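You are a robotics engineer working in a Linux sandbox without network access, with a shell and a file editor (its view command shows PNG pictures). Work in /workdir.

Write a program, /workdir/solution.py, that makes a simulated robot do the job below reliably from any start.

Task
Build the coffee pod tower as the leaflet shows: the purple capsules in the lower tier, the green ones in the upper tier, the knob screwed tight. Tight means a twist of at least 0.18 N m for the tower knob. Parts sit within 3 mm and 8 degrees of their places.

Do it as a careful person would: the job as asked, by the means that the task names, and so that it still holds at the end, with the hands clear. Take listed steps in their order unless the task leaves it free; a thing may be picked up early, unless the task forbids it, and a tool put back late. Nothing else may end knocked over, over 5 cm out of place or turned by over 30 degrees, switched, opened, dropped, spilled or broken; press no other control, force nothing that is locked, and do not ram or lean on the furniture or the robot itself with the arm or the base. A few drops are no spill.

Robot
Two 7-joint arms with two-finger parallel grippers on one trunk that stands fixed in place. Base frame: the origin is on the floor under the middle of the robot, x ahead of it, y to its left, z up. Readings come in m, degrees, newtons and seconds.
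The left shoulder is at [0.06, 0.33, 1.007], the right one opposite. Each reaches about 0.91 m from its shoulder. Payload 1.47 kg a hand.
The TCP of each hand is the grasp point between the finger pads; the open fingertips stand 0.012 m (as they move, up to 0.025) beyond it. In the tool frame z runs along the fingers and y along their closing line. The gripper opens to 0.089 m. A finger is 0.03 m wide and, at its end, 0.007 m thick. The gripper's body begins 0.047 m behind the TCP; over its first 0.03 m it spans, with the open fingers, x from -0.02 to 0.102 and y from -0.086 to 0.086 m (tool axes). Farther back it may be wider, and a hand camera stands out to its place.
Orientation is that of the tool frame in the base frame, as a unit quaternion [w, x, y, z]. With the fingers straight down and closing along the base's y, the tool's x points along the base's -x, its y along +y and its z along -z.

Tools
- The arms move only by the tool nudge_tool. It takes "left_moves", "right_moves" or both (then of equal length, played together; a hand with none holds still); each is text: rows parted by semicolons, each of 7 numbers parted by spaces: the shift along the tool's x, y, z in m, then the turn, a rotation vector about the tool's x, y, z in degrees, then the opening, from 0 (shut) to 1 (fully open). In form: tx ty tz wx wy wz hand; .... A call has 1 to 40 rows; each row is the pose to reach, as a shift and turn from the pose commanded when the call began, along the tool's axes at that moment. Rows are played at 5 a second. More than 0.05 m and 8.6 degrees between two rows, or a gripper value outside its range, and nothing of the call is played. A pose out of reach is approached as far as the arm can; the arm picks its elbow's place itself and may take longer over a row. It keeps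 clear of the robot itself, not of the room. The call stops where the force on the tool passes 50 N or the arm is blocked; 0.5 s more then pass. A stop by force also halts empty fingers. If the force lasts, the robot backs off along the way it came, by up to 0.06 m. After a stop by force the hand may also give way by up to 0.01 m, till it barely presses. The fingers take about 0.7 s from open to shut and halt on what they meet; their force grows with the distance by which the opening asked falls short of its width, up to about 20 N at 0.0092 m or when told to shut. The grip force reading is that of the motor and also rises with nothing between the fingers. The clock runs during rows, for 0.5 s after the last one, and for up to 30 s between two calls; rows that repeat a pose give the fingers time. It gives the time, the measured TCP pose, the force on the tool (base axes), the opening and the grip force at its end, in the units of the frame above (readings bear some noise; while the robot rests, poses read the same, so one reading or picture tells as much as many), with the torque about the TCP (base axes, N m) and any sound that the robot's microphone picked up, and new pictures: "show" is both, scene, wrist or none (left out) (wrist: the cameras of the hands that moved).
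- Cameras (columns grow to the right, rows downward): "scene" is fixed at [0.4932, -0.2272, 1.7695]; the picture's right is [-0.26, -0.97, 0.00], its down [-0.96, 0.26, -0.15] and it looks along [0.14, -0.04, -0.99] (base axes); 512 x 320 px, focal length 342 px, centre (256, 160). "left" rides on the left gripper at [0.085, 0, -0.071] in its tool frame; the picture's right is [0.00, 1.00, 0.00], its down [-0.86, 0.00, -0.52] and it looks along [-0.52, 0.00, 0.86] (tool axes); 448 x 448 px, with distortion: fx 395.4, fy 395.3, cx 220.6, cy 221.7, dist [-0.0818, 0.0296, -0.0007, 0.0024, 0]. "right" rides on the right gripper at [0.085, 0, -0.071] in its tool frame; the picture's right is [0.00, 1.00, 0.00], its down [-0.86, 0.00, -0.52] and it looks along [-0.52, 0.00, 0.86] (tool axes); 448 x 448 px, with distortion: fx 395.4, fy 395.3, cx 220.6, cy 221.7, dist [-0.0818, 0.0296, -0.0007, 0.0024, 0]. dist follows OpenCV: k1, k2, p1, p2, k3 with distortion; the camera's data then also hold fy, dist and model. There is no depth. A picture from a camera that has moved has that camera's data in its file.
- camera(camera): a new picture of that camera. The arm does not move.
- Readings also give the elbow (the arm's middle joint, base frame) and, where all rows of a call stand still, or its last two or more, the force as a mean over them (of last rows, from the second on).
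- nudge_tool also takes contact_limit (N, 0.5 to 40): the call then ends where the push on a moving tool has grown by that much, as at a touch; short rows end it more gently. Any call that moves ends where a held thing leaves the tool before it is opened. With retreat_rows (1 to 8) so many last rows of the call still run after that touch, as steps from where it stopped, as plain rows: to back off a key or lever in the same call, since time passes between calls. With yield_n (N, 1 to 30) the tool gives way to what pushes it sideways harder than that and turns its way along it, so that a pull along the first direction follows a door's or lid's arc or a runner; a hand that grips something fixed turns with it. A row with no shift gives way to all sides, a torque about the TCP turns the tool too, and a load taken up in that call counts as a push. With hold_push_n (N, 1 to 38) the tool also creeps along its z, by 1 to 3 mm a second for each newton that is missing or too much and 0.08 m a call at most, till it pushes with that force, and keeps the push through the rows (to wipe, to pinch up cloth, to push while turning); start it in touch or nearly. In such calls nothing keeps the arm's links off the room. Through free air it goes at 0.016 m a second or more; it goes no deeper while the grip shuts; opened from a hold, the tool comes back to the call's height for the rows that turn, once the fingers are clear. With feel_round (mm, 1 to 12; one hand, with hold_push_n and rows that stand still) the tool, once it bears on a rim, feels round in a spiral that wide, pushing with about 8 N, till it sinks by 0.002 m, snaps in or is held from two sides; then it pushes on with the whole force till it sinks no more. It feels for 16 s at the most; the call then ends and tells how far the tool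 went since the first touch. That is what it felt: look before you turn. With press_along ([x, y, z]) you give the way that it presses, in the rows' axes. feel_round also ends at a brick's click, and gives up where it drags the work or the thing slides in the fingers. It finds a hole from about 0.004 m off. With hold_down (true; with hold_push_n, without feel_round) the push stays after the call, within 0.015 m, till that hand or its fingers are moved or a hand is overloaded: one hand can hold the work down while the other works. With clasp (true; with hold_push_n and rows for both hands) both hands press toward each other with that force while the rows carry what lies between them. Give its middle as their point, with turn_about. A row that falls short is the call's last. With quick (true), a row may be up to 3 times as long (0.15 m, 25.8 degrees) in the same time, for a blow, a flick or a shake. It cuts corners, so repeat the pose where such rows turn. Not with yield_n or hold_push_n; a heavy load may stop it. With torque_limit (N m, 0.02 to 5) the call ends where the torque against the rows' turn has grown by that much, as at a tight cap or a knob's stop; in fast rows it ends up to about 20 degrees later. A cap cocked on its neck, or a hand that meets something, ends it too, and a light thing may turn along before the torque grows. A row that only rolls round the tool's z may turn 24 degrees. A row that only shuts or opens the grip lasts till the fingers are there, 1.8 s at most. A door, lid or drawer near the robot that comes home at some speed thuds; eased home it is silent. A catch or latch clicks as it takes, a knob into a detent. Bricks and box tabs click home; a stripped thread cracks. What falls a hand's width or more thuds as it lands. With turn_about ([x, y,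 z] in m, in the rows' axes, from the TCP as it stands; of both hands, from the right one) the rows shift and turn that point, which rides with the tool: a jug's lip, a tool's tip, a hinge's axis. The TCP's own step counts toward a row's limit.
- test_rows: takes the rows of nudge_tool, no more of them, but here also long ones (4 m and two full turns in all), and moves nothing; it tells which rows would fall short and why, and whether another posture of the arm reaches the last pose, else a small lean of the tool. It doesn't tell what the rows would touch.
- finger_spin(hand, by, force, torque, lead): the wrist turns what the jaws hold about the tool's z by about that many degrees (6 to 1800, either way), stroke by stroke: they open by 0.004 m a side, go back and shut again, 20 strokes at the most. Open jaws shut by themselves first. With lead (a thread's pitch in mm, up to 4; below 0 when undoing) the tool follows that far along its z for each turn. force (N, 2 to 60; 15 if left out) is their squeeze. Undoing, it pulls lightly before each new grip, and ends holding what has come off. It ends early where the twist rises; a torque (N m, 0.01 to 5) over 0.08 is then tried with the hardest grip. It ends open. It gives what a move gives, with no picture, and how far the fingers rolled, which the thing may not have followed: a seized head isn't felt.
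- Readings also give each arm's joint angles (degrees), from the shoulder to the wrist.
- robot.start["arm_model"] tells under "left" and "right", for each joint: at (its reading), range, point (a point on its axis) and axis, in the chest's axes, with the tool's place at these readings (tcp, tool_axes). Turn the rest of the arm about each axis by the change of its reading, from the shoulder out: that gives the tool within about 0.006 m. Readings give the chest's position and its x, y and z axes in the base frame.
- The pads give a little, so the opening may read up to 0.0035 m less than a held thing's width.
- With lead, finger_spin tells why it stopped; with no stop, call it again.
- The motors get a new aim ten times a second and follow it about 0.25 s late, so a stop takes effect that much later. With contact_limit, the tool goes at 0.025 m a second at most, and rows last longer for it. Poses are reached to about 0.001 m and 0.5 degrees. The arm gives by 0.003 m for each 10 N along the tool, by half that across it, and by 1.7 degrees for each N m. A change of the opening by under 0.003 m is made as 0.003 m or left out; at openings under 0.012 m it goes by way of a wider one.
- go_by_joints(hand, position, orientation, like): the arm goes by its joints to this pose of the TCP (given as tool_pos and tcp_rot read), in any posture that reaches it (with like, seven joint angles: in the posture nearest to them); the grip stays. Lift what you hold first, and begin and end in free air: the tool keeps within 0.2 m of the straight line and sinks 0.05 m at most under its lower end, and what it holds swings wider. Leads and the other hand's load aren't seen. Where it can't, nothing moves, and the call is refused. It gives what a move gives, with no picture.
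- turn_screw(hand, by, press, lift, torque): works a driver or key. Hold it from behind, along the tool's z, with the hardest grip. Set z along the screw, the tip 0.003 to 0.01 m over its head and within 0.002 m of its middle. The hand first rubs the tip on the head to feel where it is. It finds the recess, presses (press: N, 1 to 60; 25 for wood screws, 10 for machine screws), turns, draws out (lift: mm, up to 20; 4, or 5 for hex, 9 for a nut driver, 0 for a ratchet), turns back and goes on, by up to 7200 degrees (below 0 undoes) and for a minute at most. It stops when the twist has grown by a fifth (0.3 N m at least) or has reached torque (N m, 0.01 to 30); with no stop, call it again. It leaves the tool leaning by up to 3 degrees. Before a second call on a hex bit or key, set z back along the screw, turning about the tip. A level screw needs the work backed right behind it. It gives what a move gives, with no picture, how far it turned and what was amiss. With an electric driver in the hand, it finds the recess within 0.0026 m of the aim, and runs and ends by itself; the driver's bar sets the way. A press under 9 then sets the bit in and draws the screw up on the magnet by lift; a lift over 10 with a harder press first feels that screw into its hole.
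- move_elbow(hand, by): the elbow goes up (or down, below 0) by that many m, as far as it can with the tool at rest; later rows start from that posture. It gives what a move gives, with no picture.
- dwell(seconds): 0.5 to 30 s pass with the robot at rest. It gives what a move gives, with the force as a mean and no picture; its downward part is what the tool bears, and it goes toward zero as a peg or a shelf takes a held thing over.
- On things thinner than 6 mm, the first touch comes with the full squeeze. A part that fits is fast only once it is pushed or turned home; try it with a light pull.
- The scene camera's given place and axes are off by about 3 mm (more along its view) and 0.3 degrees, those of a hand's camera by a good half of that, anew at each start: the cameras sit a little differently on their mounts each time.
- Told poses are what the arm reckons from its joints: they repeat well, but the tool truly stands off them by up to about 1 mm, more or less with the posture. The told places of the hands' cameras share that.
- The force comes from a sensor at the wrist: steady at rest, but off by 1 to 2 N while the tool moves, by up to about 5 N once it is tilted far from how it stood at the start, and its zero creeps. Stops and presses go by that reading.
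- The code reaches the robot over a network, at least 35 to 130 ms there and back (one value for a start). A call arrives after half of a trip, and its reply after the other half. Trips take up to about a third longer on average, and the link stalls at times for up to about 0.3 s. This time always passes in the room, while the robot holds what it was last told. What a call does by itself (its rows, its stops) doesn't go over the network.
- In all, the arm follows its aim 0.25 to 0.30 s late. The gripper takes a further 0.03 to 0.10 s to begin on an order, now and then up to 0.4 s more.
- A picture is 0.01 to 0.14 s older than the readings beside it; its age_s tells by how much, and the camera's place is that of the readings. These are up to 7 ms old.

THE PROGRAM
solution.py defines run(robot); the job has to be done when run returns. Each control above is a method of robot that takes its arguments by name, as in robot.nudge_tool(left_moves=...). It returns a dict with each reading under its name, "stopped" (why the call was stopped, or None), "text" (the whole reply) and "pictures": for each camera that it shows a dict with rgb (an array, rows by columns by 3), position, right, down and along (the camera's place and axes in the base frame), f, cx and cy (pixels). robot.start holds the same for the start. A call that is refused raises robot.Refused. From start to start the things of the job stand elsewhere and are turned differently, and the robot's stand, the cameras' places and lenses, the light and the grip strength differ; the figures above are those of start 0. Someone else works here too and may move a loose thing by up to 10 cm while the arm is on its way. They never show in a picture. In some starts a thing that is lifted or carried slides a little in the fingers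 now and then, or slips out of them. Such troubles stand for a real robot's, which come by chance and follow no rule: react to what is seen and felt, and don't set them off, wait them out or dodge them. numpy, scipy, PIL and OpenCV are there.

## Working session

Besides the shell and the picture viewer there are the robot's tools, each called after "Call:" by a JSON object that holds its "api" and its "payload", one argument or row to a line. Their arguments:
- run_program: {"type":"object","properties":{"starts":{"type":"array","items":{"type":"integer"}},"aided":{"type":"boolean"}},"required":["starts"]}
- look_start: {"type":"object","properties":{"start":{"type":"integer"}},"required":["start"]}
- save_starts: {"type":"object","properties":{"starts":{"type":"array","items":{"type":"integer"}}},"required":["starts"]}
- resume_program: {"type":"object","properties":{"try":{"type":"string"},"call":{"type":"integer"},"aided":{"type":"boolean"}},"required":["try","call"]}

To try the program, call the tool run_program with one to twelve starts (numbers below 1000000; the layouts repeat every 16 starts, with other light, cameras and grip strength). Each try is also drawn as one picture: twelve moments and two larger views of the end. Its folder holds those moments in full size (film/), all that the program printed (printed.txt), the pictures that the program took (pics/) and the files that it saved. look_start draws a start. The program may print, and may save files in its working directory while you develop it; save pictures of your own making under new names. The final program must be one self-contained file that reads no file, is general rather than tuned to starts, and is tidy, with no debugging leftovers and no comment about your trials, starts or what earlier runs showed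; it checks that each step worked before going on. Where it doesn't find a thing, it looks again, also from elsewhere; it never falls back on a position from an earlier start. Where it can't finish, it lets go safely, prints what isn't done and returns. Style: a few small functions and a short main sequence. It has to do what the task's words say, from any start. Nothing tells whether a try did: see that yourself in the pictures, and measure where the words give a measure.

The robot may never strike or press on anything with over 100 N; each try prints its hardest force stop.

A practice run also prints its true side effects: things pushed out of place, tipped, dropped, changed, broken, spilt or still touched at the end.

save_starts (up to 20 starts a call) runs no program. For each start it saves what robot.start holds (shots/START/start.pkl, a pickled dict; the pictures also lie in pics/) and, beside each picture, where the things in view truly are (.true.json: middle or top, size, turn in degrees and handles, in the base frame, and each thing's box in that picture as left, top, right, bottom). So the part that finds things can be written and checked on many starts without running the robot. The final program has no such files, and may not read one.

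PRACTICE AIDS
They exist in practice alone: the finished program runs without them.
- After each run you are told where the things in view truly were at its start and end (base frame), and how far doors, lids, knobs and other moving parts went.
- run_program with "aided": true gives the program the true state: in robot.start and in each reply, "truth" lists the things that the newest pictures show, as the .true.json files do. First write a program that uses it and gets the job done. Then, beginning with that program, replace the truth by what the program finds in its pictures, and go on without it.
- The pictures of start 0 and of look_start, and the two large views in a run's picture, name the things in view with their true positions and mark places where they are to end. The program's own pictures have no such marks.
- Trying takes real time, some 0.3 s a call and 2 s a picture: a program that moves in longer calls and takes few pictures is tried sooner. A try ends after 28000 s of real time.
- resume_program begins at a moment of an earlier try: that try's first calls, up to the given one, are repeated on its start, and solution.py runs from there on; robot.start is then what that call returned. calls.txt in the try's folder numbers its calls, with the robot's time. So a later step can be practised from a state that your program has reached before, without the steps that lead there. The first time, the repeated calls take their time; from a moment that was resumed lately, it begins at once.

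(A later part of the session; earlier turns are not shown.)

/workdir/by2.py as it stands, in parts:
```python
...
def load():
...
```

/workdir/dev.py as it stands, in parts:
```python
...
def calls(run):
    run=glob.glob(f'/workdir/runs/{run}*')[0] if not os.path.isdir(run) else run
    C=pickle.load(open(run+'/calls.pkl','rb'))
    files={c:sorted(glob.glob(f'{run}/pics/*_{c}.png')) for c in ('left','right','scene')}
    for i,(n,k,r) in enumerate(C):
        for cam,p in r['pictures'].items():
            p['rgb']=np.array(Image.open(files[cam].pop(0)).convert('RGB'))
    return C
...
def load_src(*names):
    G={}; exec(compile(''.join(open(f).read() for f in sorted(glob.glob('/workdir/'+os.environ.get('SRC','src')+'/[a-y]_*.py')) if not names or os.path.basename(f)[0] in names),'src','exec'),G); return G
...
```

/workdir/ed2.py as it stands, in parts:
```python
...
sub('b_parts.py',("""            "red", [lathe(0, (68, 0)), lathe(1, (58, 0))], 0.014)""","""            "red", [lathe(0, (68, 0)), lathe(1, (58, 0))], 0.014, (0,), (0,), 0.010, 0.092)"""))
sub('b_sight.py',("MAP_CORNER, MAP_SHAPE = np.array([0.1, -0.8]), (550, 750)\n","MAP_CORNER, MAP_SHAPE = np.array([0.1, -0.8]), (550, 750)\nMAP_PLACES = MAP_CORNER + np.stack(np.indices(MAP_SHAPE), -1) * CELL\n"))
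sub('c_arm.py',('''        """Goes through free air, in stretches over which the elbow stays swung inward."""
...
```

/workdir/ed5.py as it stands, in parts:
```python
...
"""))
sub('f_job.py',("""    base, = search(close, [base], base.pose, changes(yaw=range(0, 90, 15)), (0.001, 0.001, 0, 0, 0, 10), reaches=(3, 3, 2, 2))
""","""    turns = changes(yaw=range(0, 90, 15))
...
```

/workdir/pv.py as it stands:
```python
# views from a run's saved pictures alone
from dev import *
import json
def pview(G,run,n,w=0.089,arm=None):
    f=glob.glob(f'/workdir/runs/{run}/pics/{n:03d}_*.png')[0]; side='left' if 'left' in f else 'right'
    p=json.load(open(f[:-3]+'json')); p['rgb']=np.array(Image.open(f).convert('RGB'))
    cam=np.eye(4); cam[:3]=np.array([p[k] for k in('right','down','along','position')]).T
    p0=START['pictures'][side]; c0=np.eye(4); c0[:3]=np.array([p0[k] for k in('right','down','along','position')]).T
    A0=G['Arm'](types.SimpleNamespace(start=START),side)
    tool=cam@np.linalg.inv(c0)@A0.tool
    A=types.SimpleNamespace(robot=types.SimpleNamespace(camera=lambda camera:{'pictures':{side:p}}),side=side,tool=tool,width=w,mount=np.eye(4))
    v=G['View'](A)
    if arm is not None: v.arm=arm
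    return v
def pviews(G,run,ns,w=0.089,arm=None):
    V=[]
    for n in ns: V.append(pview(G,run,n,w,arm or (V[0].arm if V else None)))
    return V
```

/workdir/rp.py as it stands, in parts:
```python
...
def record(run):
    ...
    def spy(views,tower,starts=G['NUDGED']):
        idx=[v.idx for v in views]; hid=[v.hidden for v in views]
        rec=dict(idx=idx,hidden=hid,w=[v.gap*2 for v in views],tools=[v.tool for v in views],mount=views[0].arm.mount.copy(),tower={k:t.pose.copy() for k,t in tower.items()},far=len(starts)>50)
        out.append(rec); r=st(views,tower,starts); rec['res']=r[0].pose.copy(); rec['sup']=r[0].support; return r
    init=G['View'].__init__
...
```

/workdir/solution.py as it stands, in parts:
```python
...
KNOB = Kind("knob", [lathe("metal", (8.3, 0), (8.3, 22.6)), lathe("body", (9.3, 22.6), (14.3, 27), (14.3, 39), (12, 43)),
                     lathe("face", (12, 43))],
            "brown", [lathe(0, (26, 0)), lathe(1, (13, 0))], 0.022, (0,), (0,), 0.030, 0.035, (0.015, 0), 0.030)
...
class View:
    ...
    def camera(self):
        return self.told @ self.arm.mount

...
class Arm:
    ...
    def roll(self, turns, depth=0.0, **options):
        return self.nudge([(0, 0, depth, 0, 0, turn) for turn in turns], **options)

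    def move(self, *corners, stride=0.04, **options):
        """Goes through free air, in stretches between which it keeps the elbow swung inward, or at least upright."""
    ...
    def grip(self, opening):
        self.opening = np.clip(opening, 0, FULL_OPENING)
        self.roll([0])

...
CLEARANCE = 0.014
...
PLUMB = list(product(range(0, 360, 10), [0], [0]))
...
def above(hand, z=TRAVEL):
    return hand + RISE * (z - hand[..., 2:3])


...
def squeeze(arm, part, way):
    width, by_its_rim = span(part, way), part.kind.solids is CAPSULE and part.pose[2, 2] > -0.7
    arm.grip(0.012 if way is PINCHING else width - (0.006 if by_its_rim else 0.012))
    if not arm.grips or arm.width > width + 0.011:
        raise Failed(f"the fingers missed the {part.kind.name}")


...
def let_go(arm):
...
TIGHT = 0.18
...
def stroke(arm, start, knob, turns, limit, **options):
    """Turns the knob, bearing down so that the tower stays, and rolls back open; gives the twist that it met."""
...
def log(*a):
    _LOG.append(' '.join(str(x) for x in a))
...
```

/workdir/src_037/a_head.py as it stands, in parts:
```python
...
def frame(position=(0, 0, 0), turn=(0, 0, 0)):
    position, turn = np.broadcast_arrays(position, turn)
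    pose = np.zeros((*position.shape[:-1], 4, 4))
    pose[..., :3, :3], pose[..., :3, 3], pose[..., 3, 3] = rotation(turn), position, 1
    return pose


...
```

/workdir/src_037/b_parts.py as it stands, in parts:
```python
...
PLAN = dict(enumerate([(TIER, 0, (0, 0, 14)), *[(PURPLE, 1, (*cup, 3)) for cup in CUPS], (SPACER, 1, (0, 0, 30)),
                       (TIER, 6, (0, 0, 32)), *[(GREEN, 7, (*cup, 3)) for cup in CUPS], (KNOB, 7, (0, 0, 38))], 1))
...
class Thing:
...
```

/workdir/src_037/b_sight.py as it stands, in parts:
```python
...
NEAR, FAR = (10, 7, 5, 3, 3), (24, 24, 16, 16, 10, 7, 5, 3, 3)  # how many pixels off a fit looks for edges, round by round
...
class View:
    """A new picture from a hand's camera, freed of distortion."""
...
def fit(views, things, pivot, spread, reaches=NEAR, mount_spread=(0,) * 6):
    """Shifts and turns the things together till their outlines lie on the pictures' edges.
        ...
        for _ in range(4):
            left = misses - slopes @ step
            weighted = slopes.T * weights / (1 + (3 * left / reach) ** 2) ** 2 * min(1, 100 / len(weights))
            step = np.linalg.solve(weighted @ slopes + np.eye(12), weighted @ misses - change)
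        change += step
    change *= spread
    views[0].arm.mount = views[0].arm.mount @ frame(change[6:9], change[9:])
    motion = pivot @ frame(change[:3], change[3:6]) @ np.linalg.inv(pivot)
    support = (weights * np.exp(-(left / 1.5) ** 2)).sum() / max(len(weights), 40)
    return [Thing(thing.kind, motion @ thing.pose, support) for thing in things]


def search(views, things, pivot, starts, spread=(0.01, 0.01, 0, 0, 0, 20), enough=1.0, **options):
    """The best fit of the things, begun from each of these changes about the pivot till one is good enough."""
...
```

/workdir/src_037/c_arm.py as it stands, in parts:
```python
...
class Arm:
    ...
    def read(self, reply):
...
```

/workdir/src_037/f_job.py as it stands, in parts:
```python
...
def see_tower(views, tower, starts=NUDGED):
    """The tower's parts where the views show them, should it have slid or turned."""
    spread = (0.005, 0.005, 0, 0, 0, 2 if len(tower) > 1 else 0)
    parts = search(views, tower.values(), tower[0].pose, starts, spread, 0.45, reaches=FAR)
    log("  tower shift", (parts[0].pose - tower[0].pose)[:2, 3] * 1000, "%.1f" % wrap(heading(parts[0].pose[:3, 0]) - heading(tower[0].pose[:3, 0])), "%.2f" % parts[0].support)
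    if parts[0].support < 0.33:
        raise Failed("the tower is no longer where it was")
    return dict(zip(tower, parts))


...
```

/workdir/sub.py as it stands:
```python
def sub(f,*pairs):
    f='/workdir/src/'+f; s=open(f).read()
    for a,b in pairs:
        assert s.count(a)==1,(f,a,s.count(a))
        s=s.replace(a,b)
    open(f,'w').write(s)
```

```bash
cd /workdir && python3 - <<'E'
from sub import sub
sub('b_sight.py',("np.exp(-(left / 1.5) ** 2)","np.exp(-(2 * left / reach) ** 2)"))
E
cat > st.py <<'E'
from dev import *
import sys
G=load_src(); G['log']=lambda *a:None; g=types.SimpleNamespace(**G)
for run in sys.argv[1:]:
    C=calls(run); recs=pickle.load(open(f'v/st_{run}.pkl','rb')); near=[]
    for r in recs:
        V=[]
        for i,h,w,t in zip(r['idx'],r['hidden'],r['w'],r['tools']):
            A=types.SimpleNamespace(robot=types.SimpleNamespace(camera=lambda camera:C[i][2]),side='right',tool=t,width=w,mount=r['mount']); v=g.View(A); v.hidden=h; V.append(v)
        if 'res' not in r: continue
        M=r['res']@np.linalg.inv(r['tower'][0])
        T=[g.Thing(g.PLAN[k][0] if k else g.BASE,M@p) for k,p in r['tower'].items()]; b=T[0].pose
        sp=(0.005,0.005,0,0,0,2 if len(T)>1 else 0)
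        def sup(st,reaches):
            P=g.fit(V,[g.Thing(t.kind,b@st@np.linalg.inv(b)@t.pose) for t in T],b@st,sp,reaches); return P[0].support
        if r['far']:
            fs=[g.frame((x,y,0),g.UP*a) for x,y,a in [(0.0745,0,0),(-0.0745,0,0),(0,0.0745,0),(0,-0.0745,0),(0.0745,0.0745,0),(0.0373,0.0373,0),(0.03,0,0),(0,0,45)]]
            for R in (g.FAR[:-4],g.FAR[:-3]):
                print(run,len(T),'last reach',R[-1],'strict %.2f'%r['sup'],'true %.2f'%sup(np.eye(4),R),'false',np.round([sup(f,R[-1:]*2) for f in fs],2),flush=True)
        else: near.append((r['sup'],sup(np.eye(4),(7,)),max(sup(g.frame((x,y,0),g.UP*a),(7,7)) for x,y,a in [(0.016,0,0),(0,0.016,0),(0,0,36)] if len(T)>1 or not a)))
    near=np.array(near); print('   near: strict min %.2f tolerant min %.2f false max %.2f'%(near[:,0].min(),near[:,1].min(),near[:,2].max()))
E
export OMP_NUM_THREADS=1; (python3 st.py 037_start40{0,2,3,4} > /tmp/r1.txt 2>&1 &); timeout 570 python3 st.py 037_start40{5,6,7,8} > /tmp/r2.txt 2>&1; sleep 20; cat /tmp/r1.txt /tmp/r2.txt
```

```text
037_start400 5 last reach 10 strict 0.76 true 0.82 false [0.36 0.4  0.4  0.42 0.32 0.27 0.33 0.37]
037_start400 5 last reach 7 strict 0.76 true 0.81 false [0.35 0.36 0.36 0.38 0.33 0.23 0.27 0.31]
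037_start400 13 last reach 10 strict 0.62 true 0.78 false [0.52 0.44 0.51 0.5  0.38 0.26 0.27 0.34]
037_start400 13 last reach 7 strict 0.62 true 0.77 false [0.53 0.42 0.52 0.48 0.38 0.21 0.23 0.28]
   near: strict min 0.53 tolerant min 0.77 false max 0.45
037_start402 4 last reach 10 strict 0.74 true 0.83 false [0.35 0.39 0.46 0.48 0.26 0.3  0.34 0.35]
037_start402 4 last reach 7 strict 0.74 true 0.81 false [0.31 0.33 0.43 0.46 0.22 0.26 0.29 0.29]
037_start402 13 last reach 10 strict 0.65 true 0.78 false [0.59 0.46 0.54 0.46 0.43 0.26 0.31 0.34]
037_start402 13 last reach 7 strict 0.65 true 0.78 false [0.59 0.44 0.54 0.45 0.43 0.22 0.27 0.28]
   near: strict min 0.58 tolerant min 0.72 false max 0.41
037_start403 13 last reach 10 strict 0.60 true 0.75 false [0.55 0.43 0.52 0.5  0.43 0.3  0.33 0.35]
037_start403 13 last reach 7 strict 0.60 true 0.73 false [0.55 0.4  0.53 0.5  0.43 0.25 0.27 0.29]
   near: strict min 0.53 tolerant min 0.74 false max 0.42
037_start404 12 last reach 10 strict 0.61 true 0.77 false [0.55 0.42 0.52 0.51 0.41 0.32 0.35 0.37]
037_start404 12 last reach 7 strict 0.61 true 0.75 false [0.54 0.41 0.51 0.5  0.4  0.28 0.3  0.31]
037_start404 13 last reach 10 strict 0.57 true 0.75 false [0.54 0.43 0.52 0.51 0.41 0.32 0.34 0.37]
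037_start404 13 last reach 7 strict 0.57 true 0.72 false [0.53 0.4  0.51 0.5  0.4  0.27 0.29 0.31]
   near: strict min 0.52 tolerant min 0.69 false max 0.43
037_start405 7 last reach 10 strict 0.77 true 0.81 false [0.52 0.46 0.49 0.49 0.4  0.34 0.36 0.41]
037_start405 7 last reach 7 strict 0.77 true 0.79 false [0.49 0.44 0.46 0.48 0.37 0.29 0.31 0.36]
037_start405 13 last reach 10 strict 0.68 true 0.77 false [0.53 0.48 0.48 0.57 0.35 0.29 0.33 0.37]
037_start405 13 last reach 7 strict 0.68 true 0.78 false [0.54 0.46 0.47 0.58 0.33 0.24 0.28 0.31]
   near: strict min 0.56 tolerant min 0.73 false max 0.44
037_start406 2 last reach 10 strict 0.77 true 0.85 false [0.52 0.51 0.54 0.49 0.53 0.3  0.35 0.33]
037_start406 2 last reach 7 strict 0.77 true 0.87 false [0.51 0.49 0.51 0.48 0.47 0.26 0.3  0.27]
037_start406 13 last reach 10 strict 0.54 true 0.77 false [0.57 0.48 0.55 0.55 0.46 0.31 0.35 0.38]
037_start406 13 last reach 7 strict 0.54 true 0.74 false [0.56 0.45 0.55 0.52 0.43 0.26 0.29 0.32]
   near: strict min 0.58 tolerant min 0.67 false max 0.42
037_start407 13 last reach 10 strict 0.61 true 0.77 false [0.62 0.46 0.57 0.53 0.53 0.37 0.39 0.4 ]
037_start407 13 last reach 7 strict 0.61 true 0.75 false [0.63 0.43 0.56 0.53 0.52 0.31 0.34 0.33]
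   near: strict min 0.55 tolerant min 0.76 false max 0.44
037_start408 6 last reach 10 strict 0.74 true 0.80 false [0.55 0.47 0.55 0.51 0.46 0.38 0.4  0.43]
037_start408 6 last reach 7 strict 0.74 true 0.78 false [0.51 0.43 0.52 0.47 0.42 0.33 0.34 0.37]
037_start408 13 last reach 10 strict 0.56 true 0.77 false [0.58 0.47 0.55 0.55 0.45 0.35 0.37 0.41]
037_start408 13 last reach 7 strict 0.56 true 0.74 false [0.57 0.44 0.53 0.54 0.43 0.3  0.32 0.35]
   near: strict min 0.56 tolerant min 0.76 false max 0.45
```

```bash
cd /workdir && python3 - <<'E'
s=open('rp.py').read()
s=s.replace("        out.append(rec); r=st","        assert len(out)<int(os.environ.get('MAXN',99)),'enough'\n        out.append(rec); r=st")
open('rp.py','w').write(s)
s=open('st.py').read()
s=s.replace("sup(np.eye(4),(7,))","sup(np.eye(4),(10,))").replace("(7,7))","(10,10))").replace("for R in (g.FAR[:-4],g.FAR[:-3]):","for R in (g.FAR[:-4],):")
open('st.py','w').write(s)
E
export OMP_NUM_THREADS=1; (MAXN=25 SRC=src_037 python3 rp.py 037_start401 037_start409 > /tmp/r1.txt 2>&1; python3 st.py 037_start40{1,9,0,2} >> /tmp/r1.txt 2>&1 ) & SRC=src_037 timeout 570 python3 rp.py 037_start41{0,1} > /tmp/r2.txt 2>&1; python3 st.py 037_start41{0,1} 037_start40{3,4,5,6,7,8} >> /tmp/r2.txt; wait; cat /tmp/r1.txt /tmp/r2.txt | grep -E "near|401|409|41[01]"
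```

```text
037_start401 25
037_start409 25
037_start401 11 last reach 10 strict 0.53 true 0.77 false [0.46 0.4  0.48 0.43 0.48 0.35 0.33 0.36]
   near: strict min 0.51 tolerant min 0.69 false max 0.54
037_start409 13 last reach 10 strict 0.56 true 0.74 false [0.54 0.49 0.54 0.54 0.45 0.32 0.35 0.39]
   near: strict min 0.56 tolerant min 0.73 false max 0.52
   near: strict min 0.53 tolerant min 0.77 false max 0.50
   near: strict min 0.58 tolerant min 0.75 false max 0.73
037_start410 26
037_start411 25
037_start410 2 last reach 10 strict 0.66 true 0.83 false [0.41 0.4  0.47 0.44 0.29 0.21 0.27 0.26]
037_start410 13 last reach 10 strict 0.63 true 0.78 false [0.49 0.45 0.51 0.48 0.36 0.27 0.27 0.34]
   near: strict min 0.54 tolerant min 0.75 false max 0.86
037_start411 13 last reach 10 strict 0.68 true 0.79 false [0.53 0.45 0.45 0.56 0.34 0.25 0.31 0.33]
   near: strict min 0.57 tolerant min 0.76 false max 0.91
   near: strict min 0.53 tolerant min 0.76 false max 0.51
   near: strict min 0.52 tolerant min 0.72 false max 0.76
   near: strict min 0.56 tolerant min 0.76 false max 0.66
   near: strict min 0.58 tolerant min 0.76 false max 0.56
   near: strict min 0.55 tolerant min 0.75 false max 0.51
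   near: strict min 0.56 tolerant min 0.77 false max 0.55
```

```bash
cd /workdir && python3 - <<'E'
from sub import sub
sub('f_job.py',
('''    parts = search(views, tower.values(), tower[0].pose, starts, spread, 0.45, reaches=FAR)
''','''    rough = search(views, tower.values(), tower[0].pose, starts, spread, 0.68, reaches=FAR[:5])
    parts = fit(views, rough, rough[0].pose, spread, FAR[5:])
'''),
('''"%.2f" % parts[0].support)
    if parts[0].support < 0.33:''','''"%.2f" % rough[0].support)
    if rough[0].support < 0.58:'''))
E
cat > tq.py <<'E'
import pickle,sys,numpy as np
for run in sys.argv[1:]:
    C=pickle.load(open(f'runs/{run}/calls.pkl','rb')); print(run)
    I=[i for i,(n,k,r) in enumerate(C) if 'torque_limit' in k]
    for i in I[-6:]:
        n,k,r=C[i]; p=C[i-1][2]
        print('  ',i,k['torque_limit'],'j7 %.0f'%(r['right_joint angles'][6]-p['right_joint angles'][6]),'tz',C[i-2][2]['right_ft_torque'][2],p['right_ft_torque'][2],r['right_ft_torque'][2],'F',r['right_wrist_force'],'z %.4f'%r['right_tool_pos'][2],(r['stopped'] or '')[:90])
E
python3 tq.py 037_start402 037_start409 037_start408 037_start405; grep -h -A1 "STEP screw" -r runs/03[3-7]*/log.txt >/dev/null; for f in runs/03[1-7]_*/log.txt; do grep "tower shift" $f | tail -1 | awk '{print $(NF-1)}'; done | sort -n | tr '\n' ' '
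```

```text
037_start402
   372 0.08 j7 215 tz -0.01 0.01 0.01 F [-3.2, -0.4, 3.4] z 0.9025 
   376 0.08 j7 215 tz 0.0 0.01 -0.02 F [2.9, 0.4, 3.4] z 0.9015 
   380 0.08 j7 82 tz 0.0 0.02 -0.06 F [-2.9, -2.2, 2.3] z 0.9011 stopped in row 8 (right hand): the torque grew by the amount asked; the commanded pose is 
   384 0.315 j7 34 tz 0.0 -0.02 0.16 F [0.0, 2.0, 2.6] z 0.9015 
   388 0.08 j7 0 tz -0.01 0.0 -0.03 F [0.3, 1.6, 0.1] z 0.9027 stopped in row 3 (right hand): the torque grew by the amount asked; the commanded pose is 
   392 0.315 j7 13 tz -0.01 0.0 -0.11 F [0.3, 0.2, 0.6] z 0.9024 stopped in row 10 (right hand): the torque grew by the amount asked; the commanded pose is
037_start409
   297 0.08 j7 228 tz 0.0 -0.01 -0.02 F [0.2, -1.0, 2.6] z 0.9018 
   301 0.08 j7 228 tz 0.0 0.01 -0.01 F [1.6, -0.4, 2.8] z 0.9031 
   305 0.08 j7 228 tz 0.0 0.01 0.02 F [-1.5, -2.5, 2.8] z 0.9020 
   309 0.08 j7 228 tz 0.01 0.01 -0.01 F [0.6, -0.8, 3.1] z 0.9017 
   313 0.08 j7 85 tz 0.01 0.02 -0.05 F [2.4, 1.5, 0.2] z 0.9019 stopped in row 7 (right hand): the torque grew by the amount asked; the commanded pose is 
   317 0.315 j7 32 tz 0.01 0.02 -0.14 F [0.5, 1.1, 1.1] z 0.9036 stopped in row 21 (right hand): the torque grew by the amount asked; the commanded pose is
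037_start408
   346 0.08 j7 225 tz -0.01 0.01 0.0 F [-3.4, -1.7, 3.1] z 0.9022 
   350 0.08 j7 225 tz -0.02 0.01 0.02 F [-0.4, -2.6, 2.7] z 0.9008 
   354 0.08 j7 225 tz -0.02 -0.01 -0.01 F [-2.6, -2.6, 3.2] z 0.9030 
   358 0.08 j7 225 tz -0.02 0.01 0.01 F [-0.4, -0.3, 3.0] z 0.9011 
   362 0.08 j7 73 tz -0.02 -0.01 -0.06 F [0.1, 0.0, 0.9] z 0.9029 stopped in row 6 (right hand): the torque grew by the amount asked; the commanded pose is 
   366 0.315 j7 35 tz -0.02 -0.03 -0.15 F [0.6, 1.0, 0.9] z 0.9030 stopped in row 22 (right hand): the torque grew by the amount asked; the commanded pose is
037_start405
   384 0.08 j7 215 tz 0.01 0.0 0.02 F [-0.3, 0.6, 1.9] z 0.9011 
   388 0.08 j7 214 tz -0.01 0.0 0.03 F [-0.6, -0.4, 3.5] z 0.9017 
   392 0.08 j7 214 tz 0.0 0.02 0.02 F [-0.6, -0.6, 2.2] z 0.9006 
   396 0.08 j7 214 tz -0.01 0.01 0.02 F [0.3, -1.7, 1.8] z 0.9015 
   400 0.08 j7 81 tz 0.0 0.03 -0.08 F [-1.3, -0.2, -0.1] z 0.9029 stopped in row 8 (right hand): the torque grew by the amount asked; the commanded pose is 
   404 0.315 j7 16 tz 0.0 -0.01 -0.17 F [-0.4, 1.0, -0.1] z 0.9024 stopped in row 12 (right hand): the torque grew by the amount asked; the commanded pose is
-27.8 -10.3 -10.1 -7.3 -7.1 -6.7 -5.6 -5.3 -5.2 -4.7 -3.8 -3.7 -3.3 -2.2 -2.0 -2.0 -1.6 -1.5 -1.4 -1.4 -1.2 -1.1 -1.0 -0.9 -0.9 -0.8 -0.7 -0.6 -0.5 -0.4 -0.4 -0.4 -0.4 -0.2 -0.2 -0.0 1.9 4.3 
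```

```bash
cd /workdir && cat mkres.py; cat resume.py | cut -c1-200; sed -n '/^#379/,/^#396/p' runs/037_start402/log.txt | cut -c1-250; sed -n '378,388p' runs/037_start402/calls.txt | cut -c1-200
```

```text
# practice only: lets the program begin in the middle of an earlier try
from pv import *
import sys
G=load_src(); G['log']=lambda *a:None; g=types.SimpleNamespace(**G)
run,numbers=sys.argv[1],eval(sys.argv[2])
ns=sorted(int(os.path.basename(f).split('_')[0]) for f in glob.glob(f'runs/{run}/pics/*_right.png'))[1:11]
V=pviews(G,run,ns); arm=V[0].arm; sc=g.Scene(); G['look_round']=lambda *a:V[6:]
g.find_base(arm,sc,V[:6]); sc.front,sc.wall=g.find_table(V[:6]); sc.take_stock(V[:6])
for k in numbers: sc.tower[k]=g.Thing(g.PLAN[k][0],sc.seats(k)[0]); print(k,sc.tower[k].pose[:3,3])
open('resume.py','w').write(f'''
_build = build
def build(arms, scene, attempt):
    if not attempt:
        arms[0].mount = np.array({arm.mount.tolist()})
        scene.front, scene.wall = {float(sc.front)}, {float(sc.wall)}
        scene.tower = {{0: Thing(BASE, np.array({sc.tower[0].pose.tolist()}))}}
        for k in {list(numbers)}: scene.tower[k] = Thing(PLAN[k][0], scene.seats(k)[0])
        paint(scene.area, cells(np.array({[t.pose[:3,3].tolist() for t in (sc.tower[0],*sc.loose)]})), 1)
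    _build(arms, scene, attempt + 1)
''')

_build = build
def build(arms, scene, attempt):
    if not attempt:
        arms[0].mount = np.array([[0.9999976148526191, 0.00035515780813597024, -0.0021550294671603154, -0.00047948078579485134], [-0.0003569039360896687, 0.9999996083191255, -0.0008099266484883867, 0.
        scene.front, scene.wall = 0.276, -0.47000000000000003
        scene.tower = {0: Thing(BASE, np.array([[0.946121479388364, -0.32381189947247757, 0.0, 0.6143131184298273], [0.32381189947247757, 0.946121479388364, 0.0, -0.20146372376435367], [0.0, 0.0, 1.00
        for k in [1, 3, 4, 5]: scene.tower[k] = Thing(PLAN[k][0], scene.seats(k)[0])
        paint(scene.area, cells(np.array([[0.6143131184298273, -0.20146372376435367, 0.74], [0.6455723493937995, -0.36618813132875855, 0.74], [0.6109718136044778, -0.021076792139691016, 0.74], [0.4172
    _build(arms, scene, attempt + 1)
#379 nudge 1 t 702.2 [0.5516, -0.2095, 0.9019] [-108, -19, 118, 116, 19, 55, -124] ey -0.2299 F -0.1 w 0.0299 
#380 nudge 12 3 0.08 1 t 704.4 [0.5513, -0.2133, 0.9011] [-98, -35, 101, 114, 38, 62, -42] ey -0.1631 F 2.3 w 0.0299 ['stopped in row 8 (right hand): the torque grew by the amount asked; the commanded pose is now the measured one']
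#381 nudge 1 t 705.4 [0.5524, -0.2119, 0.9013] [-98, -35, 102, 114, 38, 62, -42] ey -0.1632 F 0.0 w 0.0435 
#382 nudge 12 t 708.5 [0.5527, -0.2115, 0.9036] [-108, -20, 117, 116, 21, 55, -125] ey -0.2272 F -0.1 w 0.0435 
#383 nudge 1 t 709.5 [0.5519, -0.2128, 0.903] [-108, -20, 117, 116, 21, 55, -125] ey -0.2272 F 0.6 w 0.0296 
#384 nudge 22 3 0.315 t 715.3 [0.5527, -0.2109, 0.9015] [-102, -26, 109, 115, 29, 58, -90] ey -0.1982 F 2.6 w 0.0296 
#385 nudge 1 t 716.3 [0.5528, -0.2122, 0.9005] [-102, -26, 109, 115, 29, 58, -90] ey -0.1982 F 0.1 w 0.0435 
#386 nudge 12 t 719.3 [0.5528, -0.2111, 0.9029] [-107, -21, 116, 115, 22, 56, -126] ey -0.223 F 0.4 w 0.0435 
#387 nudge 1 t 720.5 [0.5527, -0.2111, 0.9029] [-107, -21, 116, 115, 22, 56, -126] ey -0.223 F 0.2 w 0.0299 
#388 nudge 12 3 0.08 1 t 721.7 [0.5524, -0.2108, 0.9027] [-107, -21, 116, 115, 22, 56, -126] ey -0.2219 F 0.1 w 0.0299 ['stopped in row 3 (right hand): the torque grew by the amount asked; the commanded pose is now the measured one']
#389 nudge 1 t 722.7 [0.5527, -0.2109, 0.9028] [-107, -21, 116, 115, 22, 56, -126] ey -0.2219 F 0.0 w 0.0435 
#390 nudge 12 t 725.7 [0.5526, -0.2109, 0.9028] [-107, -21, 116, 115, 22, 56, -126] ey -0.2219 F 0.1 w 0.0435 
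#391 nudge 1 t 726.7 [0.5526, -0.2109, 0.9028] [-107, -21, 116, 115, 22, 56, -126] ey -0.2219 F 0.2 w 0.0299 
#392 nudge 22 3 0.315 t 730.9 [0.5525, -0.2108, 0.9024] [-104, -24, 112, 115, 25, 57, -113] ey -0.211 F 0.6 w 0.0296 ['stopped in row 10 (right hand): the torque grew by the amount asked; the commanded pose is now the measured one']
#393 nudge 1 t 731.9 [0.5524, -0.2108, 0.9023] [-105, -23, 113, 115, 25, 57, -114] ey -0.212 F 0.1 w 0.0435 
#394 nudge 12 t 734.9 [0.5527, -0.2104, 0.9036] [-106, -22, 115, 115, 22, 56, -126] ey -0.2199 F 0.1 w 0.0435 
#395 nudge 1 t 735.7 [0.5517, -0.2115, 0.9378] [-104, -20, 112, 111, 19, 62, -124] ey -0.229 F -0.1 w 0.0435 
#396 move_ right -0.032 t 736.8 [0.5529, -0.2105, 0.9378] [-97, -34, 98, 110, 35, 68, -135] ey -0.169 F -0.3 w 0.0435 
378 701.2 s nudge_tool
379 702.2 s nudge_tool
380 704.4 s nudge_tool
381 705.4 s nudge_tool
382 708.5 s nudge_tool
383 709.5 s nudge_tool
384 715.3 s nudge_tool
385 716.3 s nudge_tool
386 719.3 s nudge_tool
387 720.5 s nudge_tool
388 721.7 s nudge_tool
```

```bash
cd /workdir && cat > mkpush.sh <<'E'
cat src/[a-y]_*.py | grep -v '^ *log(' > solution.py
cat >> solution.py <<F

def run(robot):
    arm = Arm(robot, "right"); start = arm.hand.copy(); arm.opening = KNOB.width + CLEARANCE
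    knob = Thing(KNOB, np.eye(4))
    for _ in range(2):
        idle = arm.twist
        squeeze(arm, knob, PLUMB); y0 = arm.hand[3]; z0 = arm.hand[2]
        stopped = arm.roll([0] * $2 + [*range(2, 41, 2)], hold_push_n=$1, torque_limit=0.315)
        print('turned %.1f dz %.4f' % (arm.hand[3] - y0, arm.hand[2] - z0), arm.twist - idle, arm.push, stopped)
        arm.grip(KNOB.width + CLEARANCE)
        arm.roll(np.linspace(0, arm.hand[3] - start[3], 12), arm.hand[2] - start[2])
        if stopped: break
    let_go(arm); arm.move(above(arm.hand, 1.05)); robot.camera(camera="right")
F
E
bash mkpush.sh 7 3
```

```text
(no output)
```

Call:
{"api": "resume_program", "payload": {
  "try": "037_start402",
  "call": 382
}}

```text
start 402: the program ran to its end; ended at 736 s after 13 calls; force stops 0; side effects: none; picture: runs/038_start402/film.png
truly, at the start (base frame, m): pod tower base middle [0.553, -0.211, 0.799], turned 92.0 degrees; pod tier middle [0.535, -0.053, 0.755], turned 76.0 degrees; purple coffee capsule middle [0.392, -0.01, 0.762], turned -68.0 degrees; purple coffee capsule middle [0.426, -0.312, 0.762], turned -33.0 degrees; purple coffee capsule middle [0.329, 0.084, 0.762], turned -149.0 degrees; purple coffee capsule middle [0.369, -0.42, 0.762], turned -105.0 degrees; pod tier middle [0.617, -0.4, 0.755], turned -156.0 degrees; green coffee capsule middle [0.439, -0.222, 0.762], turned 47.0 degrees; green coffee capsule middle [0.391, -0.094, 0.762], turned -110.0 degrees; green coffee capsule middle [0.663, -0.207, 0.762], turned -46.0 degrees; green coffee capsule middle [0.331, -0.201, 0.762], turned -59.0 degrees; spacer sleeve middle [0.647, -0.12, 0.756], turned -96.0 degrees; tower knob middle [0.47, -0.446, 0.755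], turned 6.0 degrees; label middle [0.511, 0.115, 0.815], turned -90.0 degrees; label feeder middle [0.546, 0.115, 0.777], turned -90.0 degrees; mailer right inner wall middle [0.453, 0.232, 0.741], turned to 0.0 degrees (shut 90.0, open 0.0)
truly, at the end (base frame, m): pod tower base middle [0.556, -0.214, 0.798], turned 69.0 degrees; pod tier middle [0.556, -0.214, 0.769], turned 69.0 degrees; purple coffee capsule middle [0.508, -0.234, 0.779], turned -92.0 degrees; purple coffee capsule middle [0.535, -0.165, 0.779], turned -13.0 degrees; purple coffee capsule middle [0.605, -0.192, 0.779], turned 161.0 degrees; purple coffee capsule middle [0.578, -0.261, 0.779], turned -136.0 degrees; pod tier middle [0.556, -0.214, 0.831], turned 159.0 degrees; green coffee capsule middle [0.535, -0.166, 0.841], turned 21.0 degrees; green coffee capsule middle [0.509, -0.235, 0.841], turned -80.0 degrees; green coffee capsule middle [0.604, -0.192, 0.841], turned -48.0 degrees; green coffee capsule middle [0.578, -0.261, 0.841], turned -143.0 degrees; spacer sleeve middle [0.556, -0.214, 0.8], turned -111.0 degrees; tower knob middle [0.556, -0.214, 0.867], turned -143.0 degrees; mailer front wall middle [0.352, 0.445, 0.741], turned to 0.0 degrees (shut 90.0, open 0.0); mailer middle [0.453, 0.445, 0.741], turned -90.0 degrees; mailer right front ear middle [0.353, 0.315, 0.741], turned to -0.0 degrees (shut 90.0, open 0.0)
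truly, parts that move: mailer right inner wall turns from 90 (shut) to 0 (open) degrees: 0 at the start, 0 to 0 on the way, 0 at the end; mailer front wall turns from 90 (shut) to 0 (open) degrees: 0 at the start, 0 to 0 on the way, 0 at the end; mailer right front ear turns from 90 (shut) to 0 (open) degrees: -0 at the start, -0 to -0 on the way, -0 at the end
turned -39.7 dz -0.0024 0.22 6.5 None
turned -12.8 dz -0.0014 -0.1 0.3 stopped in row 11 (right hand): the torque grew by the amount asked; the commanded pose is now the measured one
```

```bash
cd /workdir && cat src/[a-y]_*.py | grep -v '^ *log(' > solution.py && cat >> solution.py <<'F'

def run(robot):
    arm = Arm(robot, "right"); start = arm.hand.copy(); arm.opening = KNOB.width + CLEARANCE
    knob = Thing(KNOB, np.eye(4))
    idle = arm.twist
    squeeze(arm, knob, PLUMB); y0 = arm.hand[3]; z0 = arm.hand[2]
    arm.roll([0] * 5, hold_push_n=15)
    for _ in range(20):
        stopped = arm.roll([1, 2, 2, 2], hold_push_n=15)
        print('%.1f dz %.4f %.2f %.1f' % (arm.hand[3] - y0, arm.hand[2] - z0, arm.twist - idle, arm.push), stopped or '')
        if arm.twist - idle > 0.29: break
    let_go(arm); arm.move(above(arm.hand, 1.05)); robot.camera(camera="right")
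F
```

```text
(no output)
```

Call:
{"api": "resume_program", "payload": {
  "try": "037_start402",
  "call": 382
}}

```text
start 402: the program ran to its end; ended at 746 s after 28 calls; force stops 0; side effects: none; picture: runs/039_start402/film.png
truly, at the start (base frame, m): pod tower base middle [0.553, -0.211, 0.799], turned 92.0 degrees; pod tier middle [0.535, -0.053, 0.755], turned 76.0 degrees; purple coffee capsule middle [0.392, -0.01, 0.762], turned -68.0 degrees; purple coffee capsule middle [0.426, -0.312, 0.762], turned -33.0 degrees; purple coffee capsule middle [0.329, 0.084, 0.762], turned -149.0 degrees; purple coffee capsule middle [0.369, -0.42, 0.762], turned -105.0 degrees; pod tier middle [0.617, -0.4, 0.755], turned -156.0 degrees; green coffee capsule middle [0.439, -0.222, 0.762], turned 47.0 degrees; green coffee capsule middle [0.391, -0.094, 0.762], turned -110.0 degrees; green coffee capsule middle [0.663, -0.207, 0.762], turned -46.0 degrees; green coffee capsule middle [0.331, -0.201, 0.762], turned -59.0 degrees; spacer sleeve middle [0.647, -0.12, 0.756], turned -96.0 degrees; tower knob middle [0.47, -0.446, 0.755], turned 6.0 degrees; label middle [0.511, 0.115, 0.815], turned -90.0 degrees; label feeder middle [0.546, 0.115, 0.777], turned -90.0 degrees; mailer right inner wall middle [0.453, 0.232, 0.741], turned to 0.0 degrees (shut 90.0, open 0.0)
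truly, at the end (base frame, m): pod tower base middle [0.554, -0.208, 0.798], turned 82.0 degrees; pod tier middle [0.554, -0.208, 0.769], turned 82.0 degrees; purple coffee capsule middle [0.512, -0.239, 0.779], turned -79.0 degrees; purple coffee capsule middle [0.522, -0.165, 0.779], turned 0.0 degrees; purple coffee capsule middle [0.596, -0.175, 0.779], turned 174.0 degrees; purple coffee capsule middle [0.586, -0.249, 0.779], turned -122.0 degrees; pod tier middle [0.554, -0.208, 0.831], turned 172.0 degrees; green coffee capsule middle [0.523, -0.165, 0.841], turned 34.0 degrees; green coffee capsule middle [0.513, -0.239, 0.841], turned -67.0 degrees; green coffee capsule middle [0.595, -0.175, 0.841], turned -35.0 degrees; green coffee capsule middle [0.586, -0.249, 0.841], turned -130.0 degrees; spacer sleeve middle [0.554, -0.208, 0.8], turned -98.0 degrees; tower knob middle [0.554, -0.208, 0.867], turned -124.0 degrees; mailer front wall middle [0.352, 0.445, 0.741], turned to 0.0 degrees (shut 90.0, open 0.0); mailer middle [0.453, 0.445, 0.741], turned -90.0 degrees; mailer right front ear middle [0.353, 0.315, 0.741], turned to -0.0 degrees (shut 90.0, open 0.0)
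truly, parts that move: mailer right inner wall turns from 90 (shut) to 0 (open) degrees: 0 at the start, 0 to 0 on the way, 0 at the end; mailer front wall turns from 90 (shut) to 0 (open) degrees: 0 at the start, 0 to 0 on the way, 0 at the end; mailer right front ear turns from 90 (shut) to 0 (open) degrees: -0 at the start, -0 to -0 on the way, -0 at the end
-1.7 dz -0.0013 0.00 13.9 
-4.0 dz -0.0017 -0.01 14.0 
-5.7 dz -0.0026 0.02 15.0 
-7.6 dz -0.0031 0.04 13.0 
-9.7 dz -0.0042 0.08 12.9 
-11.6 dz -0.0052 0.07 14.3 
-13.7 dz -0.0057 0.09 14.5 
-15.7 dz -0.0062 0.07 14.4 
-17.9 dz -0.0071 0.03 14.3 
-20.1 dz -0.0085 -0.01 14.1 
-21.5 dz -0.0090 0.08 14.2 
-23.9 dz -0.0100 0.06 14.8 
-25.8 dz -0.0106 0.07 12.4 
-27.7 dz -0.0110 0.08 14.3 
-29.7 dz -0.0117 0.11 14.6 
-31.5 dz -0.0121 0.12 14.7 
-33.9 dz -0.0126 0.14 14.8 
-35.8 dz -0.0129 0.13 14.3 
-37.8 dz -0.0132 0.18 14.5 
-39.7 dz -0.0139 0.12 14.2
```

```bash
cd /workdir && cat src/[a-y]_*.py | grep -v '^ *log(' > solution.py && cat >> solution.py <<'F'

def run(robot):
    arm = Arm(robot, "right"); arm.opening = KNOB.width + CLEARANCE
    let_go(arm); arm.move(above(arm.hand, 1.05)); robot.camera(camera="right")
F
head -c 1500 tw.py; echo; head -c 1200 tw2.py; ls runs | awk -F_ '{print $1}' | uniq -c | tr '\n' ' '; grep -l -i "twist\|torque" runs/0{0,1,2}*/printed.txt | head -20
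```

```text
import sys,pickle,numpy as np,glob
def tr(r,name):
    for t in r.get('truth') or []:
        if t['name']==name: return t
def show(run,frm=None):
    C=pickle.load(open(f'/workdir/runs/{run}/calls.pkl','rb'))
    if frm is None:
        frm=[i for i,(n,k,r) in enumerate(C) if 'torque_limit' in k and r['stopped']]
        frm=frm[0]-4 if frm else 0
    print('==',run)
    for i,(n,k,r) in enumerate(C):
        if i<frm or 'right_tool_pos' not in r: continue
        b,kn=tr(r,'pod tower base'),tr(r,'tower knob')
        key='yaw'
        opt={a:(len(v.split(';')) if 'moves' in a else v) for a,v in k.items()}
        print(i,n[:6],*opt.values(),'z %.4f j7 %.0f F %s Tz %.2f w %.4f gf %.0f'%(r['right_tool_pos'][2],r['right_joint angles'][6],r.get('right_mean force',r['right_wrist_force']),r['right_ft_torque'][2],r['right_width'],r['right_gripper_force']),
              'base %.1f rel %.1f'%(b[key],(kn[key]-b[key])%360) if b and kn else '', (r['stopped'] or '')[:50])
        if r['right_tool_pos'][2]>0.93 and i>frm+3: break
if __name__=='__main__':
    for run in sys.argv[1:]: show(run)

import sys,pickle,glob,numpy as np
from tw import tr
for d in sorted(sum((glob.glob('/workdir/runs/'+a) for a in sys.argv[1:]),[])):
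    C=pickle.load(open(d+'/calls.pkl','rb')); out=[]; n=0; prev=None
    for i,(nm,k,r) in enumerate(C):
        b,kn=tr(r,'pod tower base'),tr(r,'tower knob'); rel=(kn['yaw']-b['yaw']) if b and kn else np.nan
        if 'torque_limit' in k:
            n+=1
            if r['stopped'] or k['torque_limit']>0.1:
                r2=C[i+1][2]; b2,k2=tr(r2,'pod tower base'),tr(r2,'tower knob'); rel2=(k2['yaw']-b2['yaw']) if b2 and k2 else np.nan
                out.append('%d:lim%.2f %s j%.0f T%.2f gf%.0f knob%+.0f%+.0f b%+.0f'%(n,k['torque_limit'],'STOP' if r['stopped'] else 'end',r['right_joint angles'][6]-j,r['right_ft_torque'][2],r['right_gripper_force'],-((prev-rel)%360 if k['torque_limit']<0.1 else (prev-rel+180)%360-180),(rel2-rel+180)%360-180,(b['yaw']-pb) if b else np.nan))
        if 'right_joint angles' in r: j=r['right_joint angles'][6]; prev=rel; pb=b['yaw'] if b else np.nan
    print(d[-12:],' | '.join(out))
      1 002       1 003       1 004       1 005       1 006       1 007       1 008       1 009       8 010       2 011       7 012       6 013       1 014       1 015       1 016       1 017       6 018       1 019       1 020       1 021       1 022       1 023       1 024      10 025       8 026       6 027       6 028      12 029       2 030      12 031       1 032      12 033      12 034       1 035       1 036      12 037       1 038       1 039 runs/007_start2/printed.txt
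runs/009_start2/printed.txt
runs/015_start5/printed.txt
runs/022_start3/printed.txt
runs/023_start3/printed.txt
runs/024_start0/printed.txt
```

Call:
{"api": "resume_program", "payload": {
  "try": "037_start402",
  "call": 382
}}

```text
start 402: the program ran to its end; ended at 713 s after 5 calls; force stops 0; side effects: none; picture: runs/040_start402/film.png
truly, at the start (base frame, m): pod tower base middle [0.553, -0.211, 0.799], turned 92.0 degrees; pod tier middle [0.535, -0.053, 0.755], turned 76.0 degrees; purple coffee capsule middle [0.392, -0.01, 0.762], turned -68.0 degrees; purple coffee capsule middle [0.426, -0.312, 0.762], turned -33.0 degrees; purple coffee capsule middle [0.329, 0.084, 0.762], turned -149.0 degrees; purple coffee capsule middle [0.369, -0.42, 0.762], turned -105.0 degrees; pod tier middle [0.617, -0.4, 0.755], turned -156.0 degrees; green coffee capsule middle [0.439, -0.222, 0.762], turned 47.0 degrees; green coffee capsule middle [0.391, -0.094, 0.762], turned -110.0 degrees; green coffee capsule middle [0.663, -0.207, 0.762], turned -46.0 degrees; green coffee capsule middle [0.331, -0.201, 0.762], turned -59.0 degrees; spacer sleeve middle [0.647, -0.12, 0.756], turned -96.0 degrees; tower knob middle [0.47, -0.446, 0.755], turned 6.0 degrees; label middle [0.511, 0.115, 0.815], turned -90.0 degrees; label feeder middle [0.546, 0.115, 0.777], turned -90.0 degrees; mailer right inner wall middle [0.453, 0.232, 0.741], turned to 0.0 degrees (shut 90.0, open 0.0)
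truly, at the end (base frame, m): pod tower base middle [0.549, -0.215, 0.798], turned 90.0 degrees; pod tier middle [0.549, -0.215, 0.769], turned 90.0 degrees; purple coffee capsule middle [0.512, -0.251, 0.779], turned -71.0 degrees; purple coffee capsule middle [0.513, -0.177, 0.779], turned 8.0 degrees; purple coffee capsule middle [0.587, -0.177, 0.779], turned -178.0 degrees; purple coffee capsule middle [0.587, -0.251, 0.779], turned -115.0 degrees; pod tier middle [0.55, -0.215, 0.831], turned -180.0 degrees; green coffee capsule middle [0.512, -0.177, 0.841], turned 40.0 degrees; green coffee capsule middle [0.512, -0.251, 0.841], turned -60.0 degrees; green coffee capsule middle [0.586, -0.177, 0.841], turned -27.0 degrees; green coffee capsule middle [0.586, -0.252, 0.841], turned -122.0 degrees; spacer sleeve middle [0.55, -0.215, 0.8], turned -90.0 degrees; tower knob middle [0.549, -0.215, 0.867], turned -110.0 degrees; mailer front wall middle [0.352, 0.445, 0.741], turned to 0.0 degrees (shut 90.0, open 0.0); mailer middle [0.453, 0.445, 0.741], turned -90.0 degrees; mailer right front ear middle [0.353, 0.315, 0.741], turned to -0.0 degrees (shut 90.0, open 0.0)
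truly, parts that move: mailer right inner wall turns from 90 (shut) to 0 (open) degrees: 0 at the start, 0 to 0 on the way, 0 at the end; mailer front wall turns from 90 (shut) to 0 (open) degrees: 0 at the start, 0 to 0 on the way, 0 at the end; mailer right front ear turns from 90 (shut) to 0 (open) degrees: -0 at the start, -0 to -0 on the way, -0 at the end
```

```bash
cd /workdir && cat src/[a-y]_*.py | grep -v '^ *log(' > solution.py && cat >> solution.py <<'F'

def run(robot):
    arm = Arm(robot, "right"); start = arm.hand.copy(); arm.opening = KNOB.width + CLEARANCE
    knob = Thing(KNOB, np.eye(4))
    for k in range(4):
        resists = not k or stroke(arm, start, knob, range(24, 241, 24), 0.08, yield_n=1) >= 0.08
        twist = stroke(arm, start, knob, range(2, 27, 2), 1.75 * TIGHT); print(resists, twist)
        if twist > 1.2 * TIGHT: break
    let_go(arm); arm.move(above(arm.hand, 1.05)); robot.camera(camera="right")
F
python3 - <<'E'
import pickle,glob,numpy as np,re
rows=[]
for d in sorted(glob.glob('runs/03[137]_*')):
    C=pickle.load(open(d+'/calls.pkl','rb'))
    s=[(int(re.search(r'row (\d+)',r['stopped']).group(1)) if r['stopped'] else 'end%.2f'%r['right_ft_torque'][2]) for n,k,r in C if k.get('torque_limit',0)>0.1]
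    t=[l.split()[-2] for l in open(d+'/log.txt') if 'tower shift' in l][-1]
    rows.append('%s:%s b%s'%(d[-3:],s,t))
print('; '.join(rows))
E
```

```text
Traceback (most recent call last):
  File "<stdin>", line 6, in <module>
IndexError: list index out of range
```

Call:
{"api": "resume_program", "payload": {
  "try": "037_start402",
  "call": 382
}}

```text
start 402: the program ran to its end; ended at 737 s after 17 calls; force stops 0; side effects: none; picture: runs/041_start402/film.png
truly, at the start (base frame, m): pod tower base middle [0.553, -0.211, 0.799], turned 92.0 degrees; pod tier middle [0.535, -0.053, 0.755], turned 76.0 degrees; purple coffee capsule middle [0.392, -0.01, 0.762], turned -68.0 degrees; purple coffee capsule middle [0.426, -0.312, 0.762], turned -33.0 degrees; purple coffee capsule middle [0.329, 0.084, 0.762], turned -149.0 degrees; purple coffee capsule middle [0.369, -0.42, 0.762], turned -105.0 degrees; pod tier middle [0.617, -0.4, 0.755], turned -156.0 degrees; green coffee capsule middle [0.439, -0.222, 0.762], turned 47.0 degrees; green coffee capsule middle [0.391, -0.094, 0.762], turned -110.0 degrees; green coffee capsule middle [0.663, -0.207, 0.762], turned -46.0 degrees; green coffee capsule middle [0.331, -0.201, 0.762], turned -59.0 degrees; spacer sleeve middle [0.647, -0.12, 0.756], turned -96.0 degrees; tower knob middle [0.47, -0.446, 0.755], turned 6.0 degrees; label middle [0.511, 0.115, 0.815], turned -90.0 degrees; label feeder middle [0.546, 0.115, 0.777], turned -90.0 degrees; mailer right inner wall middle [0.453, 0.232, 0.741], turned to 0.0 degrees (shut 90.0, open 0.0)
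truly, at the end (base frame, m): pod tower base middle [0.554, -0.216, 0.798], turned 69.0 degrees; pod tier middle [0.554, -0.216, 0.769], turned 69.0 degrees; purple coffee capsule middle [0.506, -0.236, 0.779], turned -92.0 degrees; purple coffee capsule middle [0.533, -0.167, 0.779], turned -13.0 degrees; purple coffee capsule middle [0.603, -0.195, 0.779], turned 160.0 degrees; purple coffee capsule middle [0.576, -0.263, 0.779], turned -136.0 degrees; pod tier middle [0.554, -0.216, 0.831], turned 159.0 degrees; green coffee capsule middle [0.533, -0.168, 0.841], turned 20.0 degrees; green coffee capsule middle [0.507, -0.237, 0.841], turned -80.0 degrees; green coffee capsule middle [0.602, -0.194, 0.841], turned -48.0 degrees; green coffee capsule middle [0.576, -0.263, 0.841], turned -143.0 degrees; spacer sleeve middle [0.554, -0.217, 0.8], turned -111.0 degrees; tower knob middle [0.554, -0.216, 0.867], turned -144.0 degrees; mailer front wall middle [0.352, 0.445, 0.741], turned to 0.0 degrees (shut 90.0, open 0.0); mailer middle [0.453, 0.445, 0.741], turned -90.0 degrees; mailer right front ear middle [0.353, 0.315, 0.741], turned to -0.0 degrees (shut 90.0, open 0.0)
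truly, parts that move: mailer right inner wall turns from 90 (shut) to 0 (open) degrees: 0 at the start, 0 to 0 on the way, 0 at the end; mailer front wall turns from 90 (shut) to 0 (open) degrees: 0 at the start, 0 to 0 on the way, 0 at the end; mailer right front ear turns from 90 (shut) to 0 (open) degrees: -0 at the start, -0 to -0 on the way, -0 at the end
True 0.04
True 0.315
```

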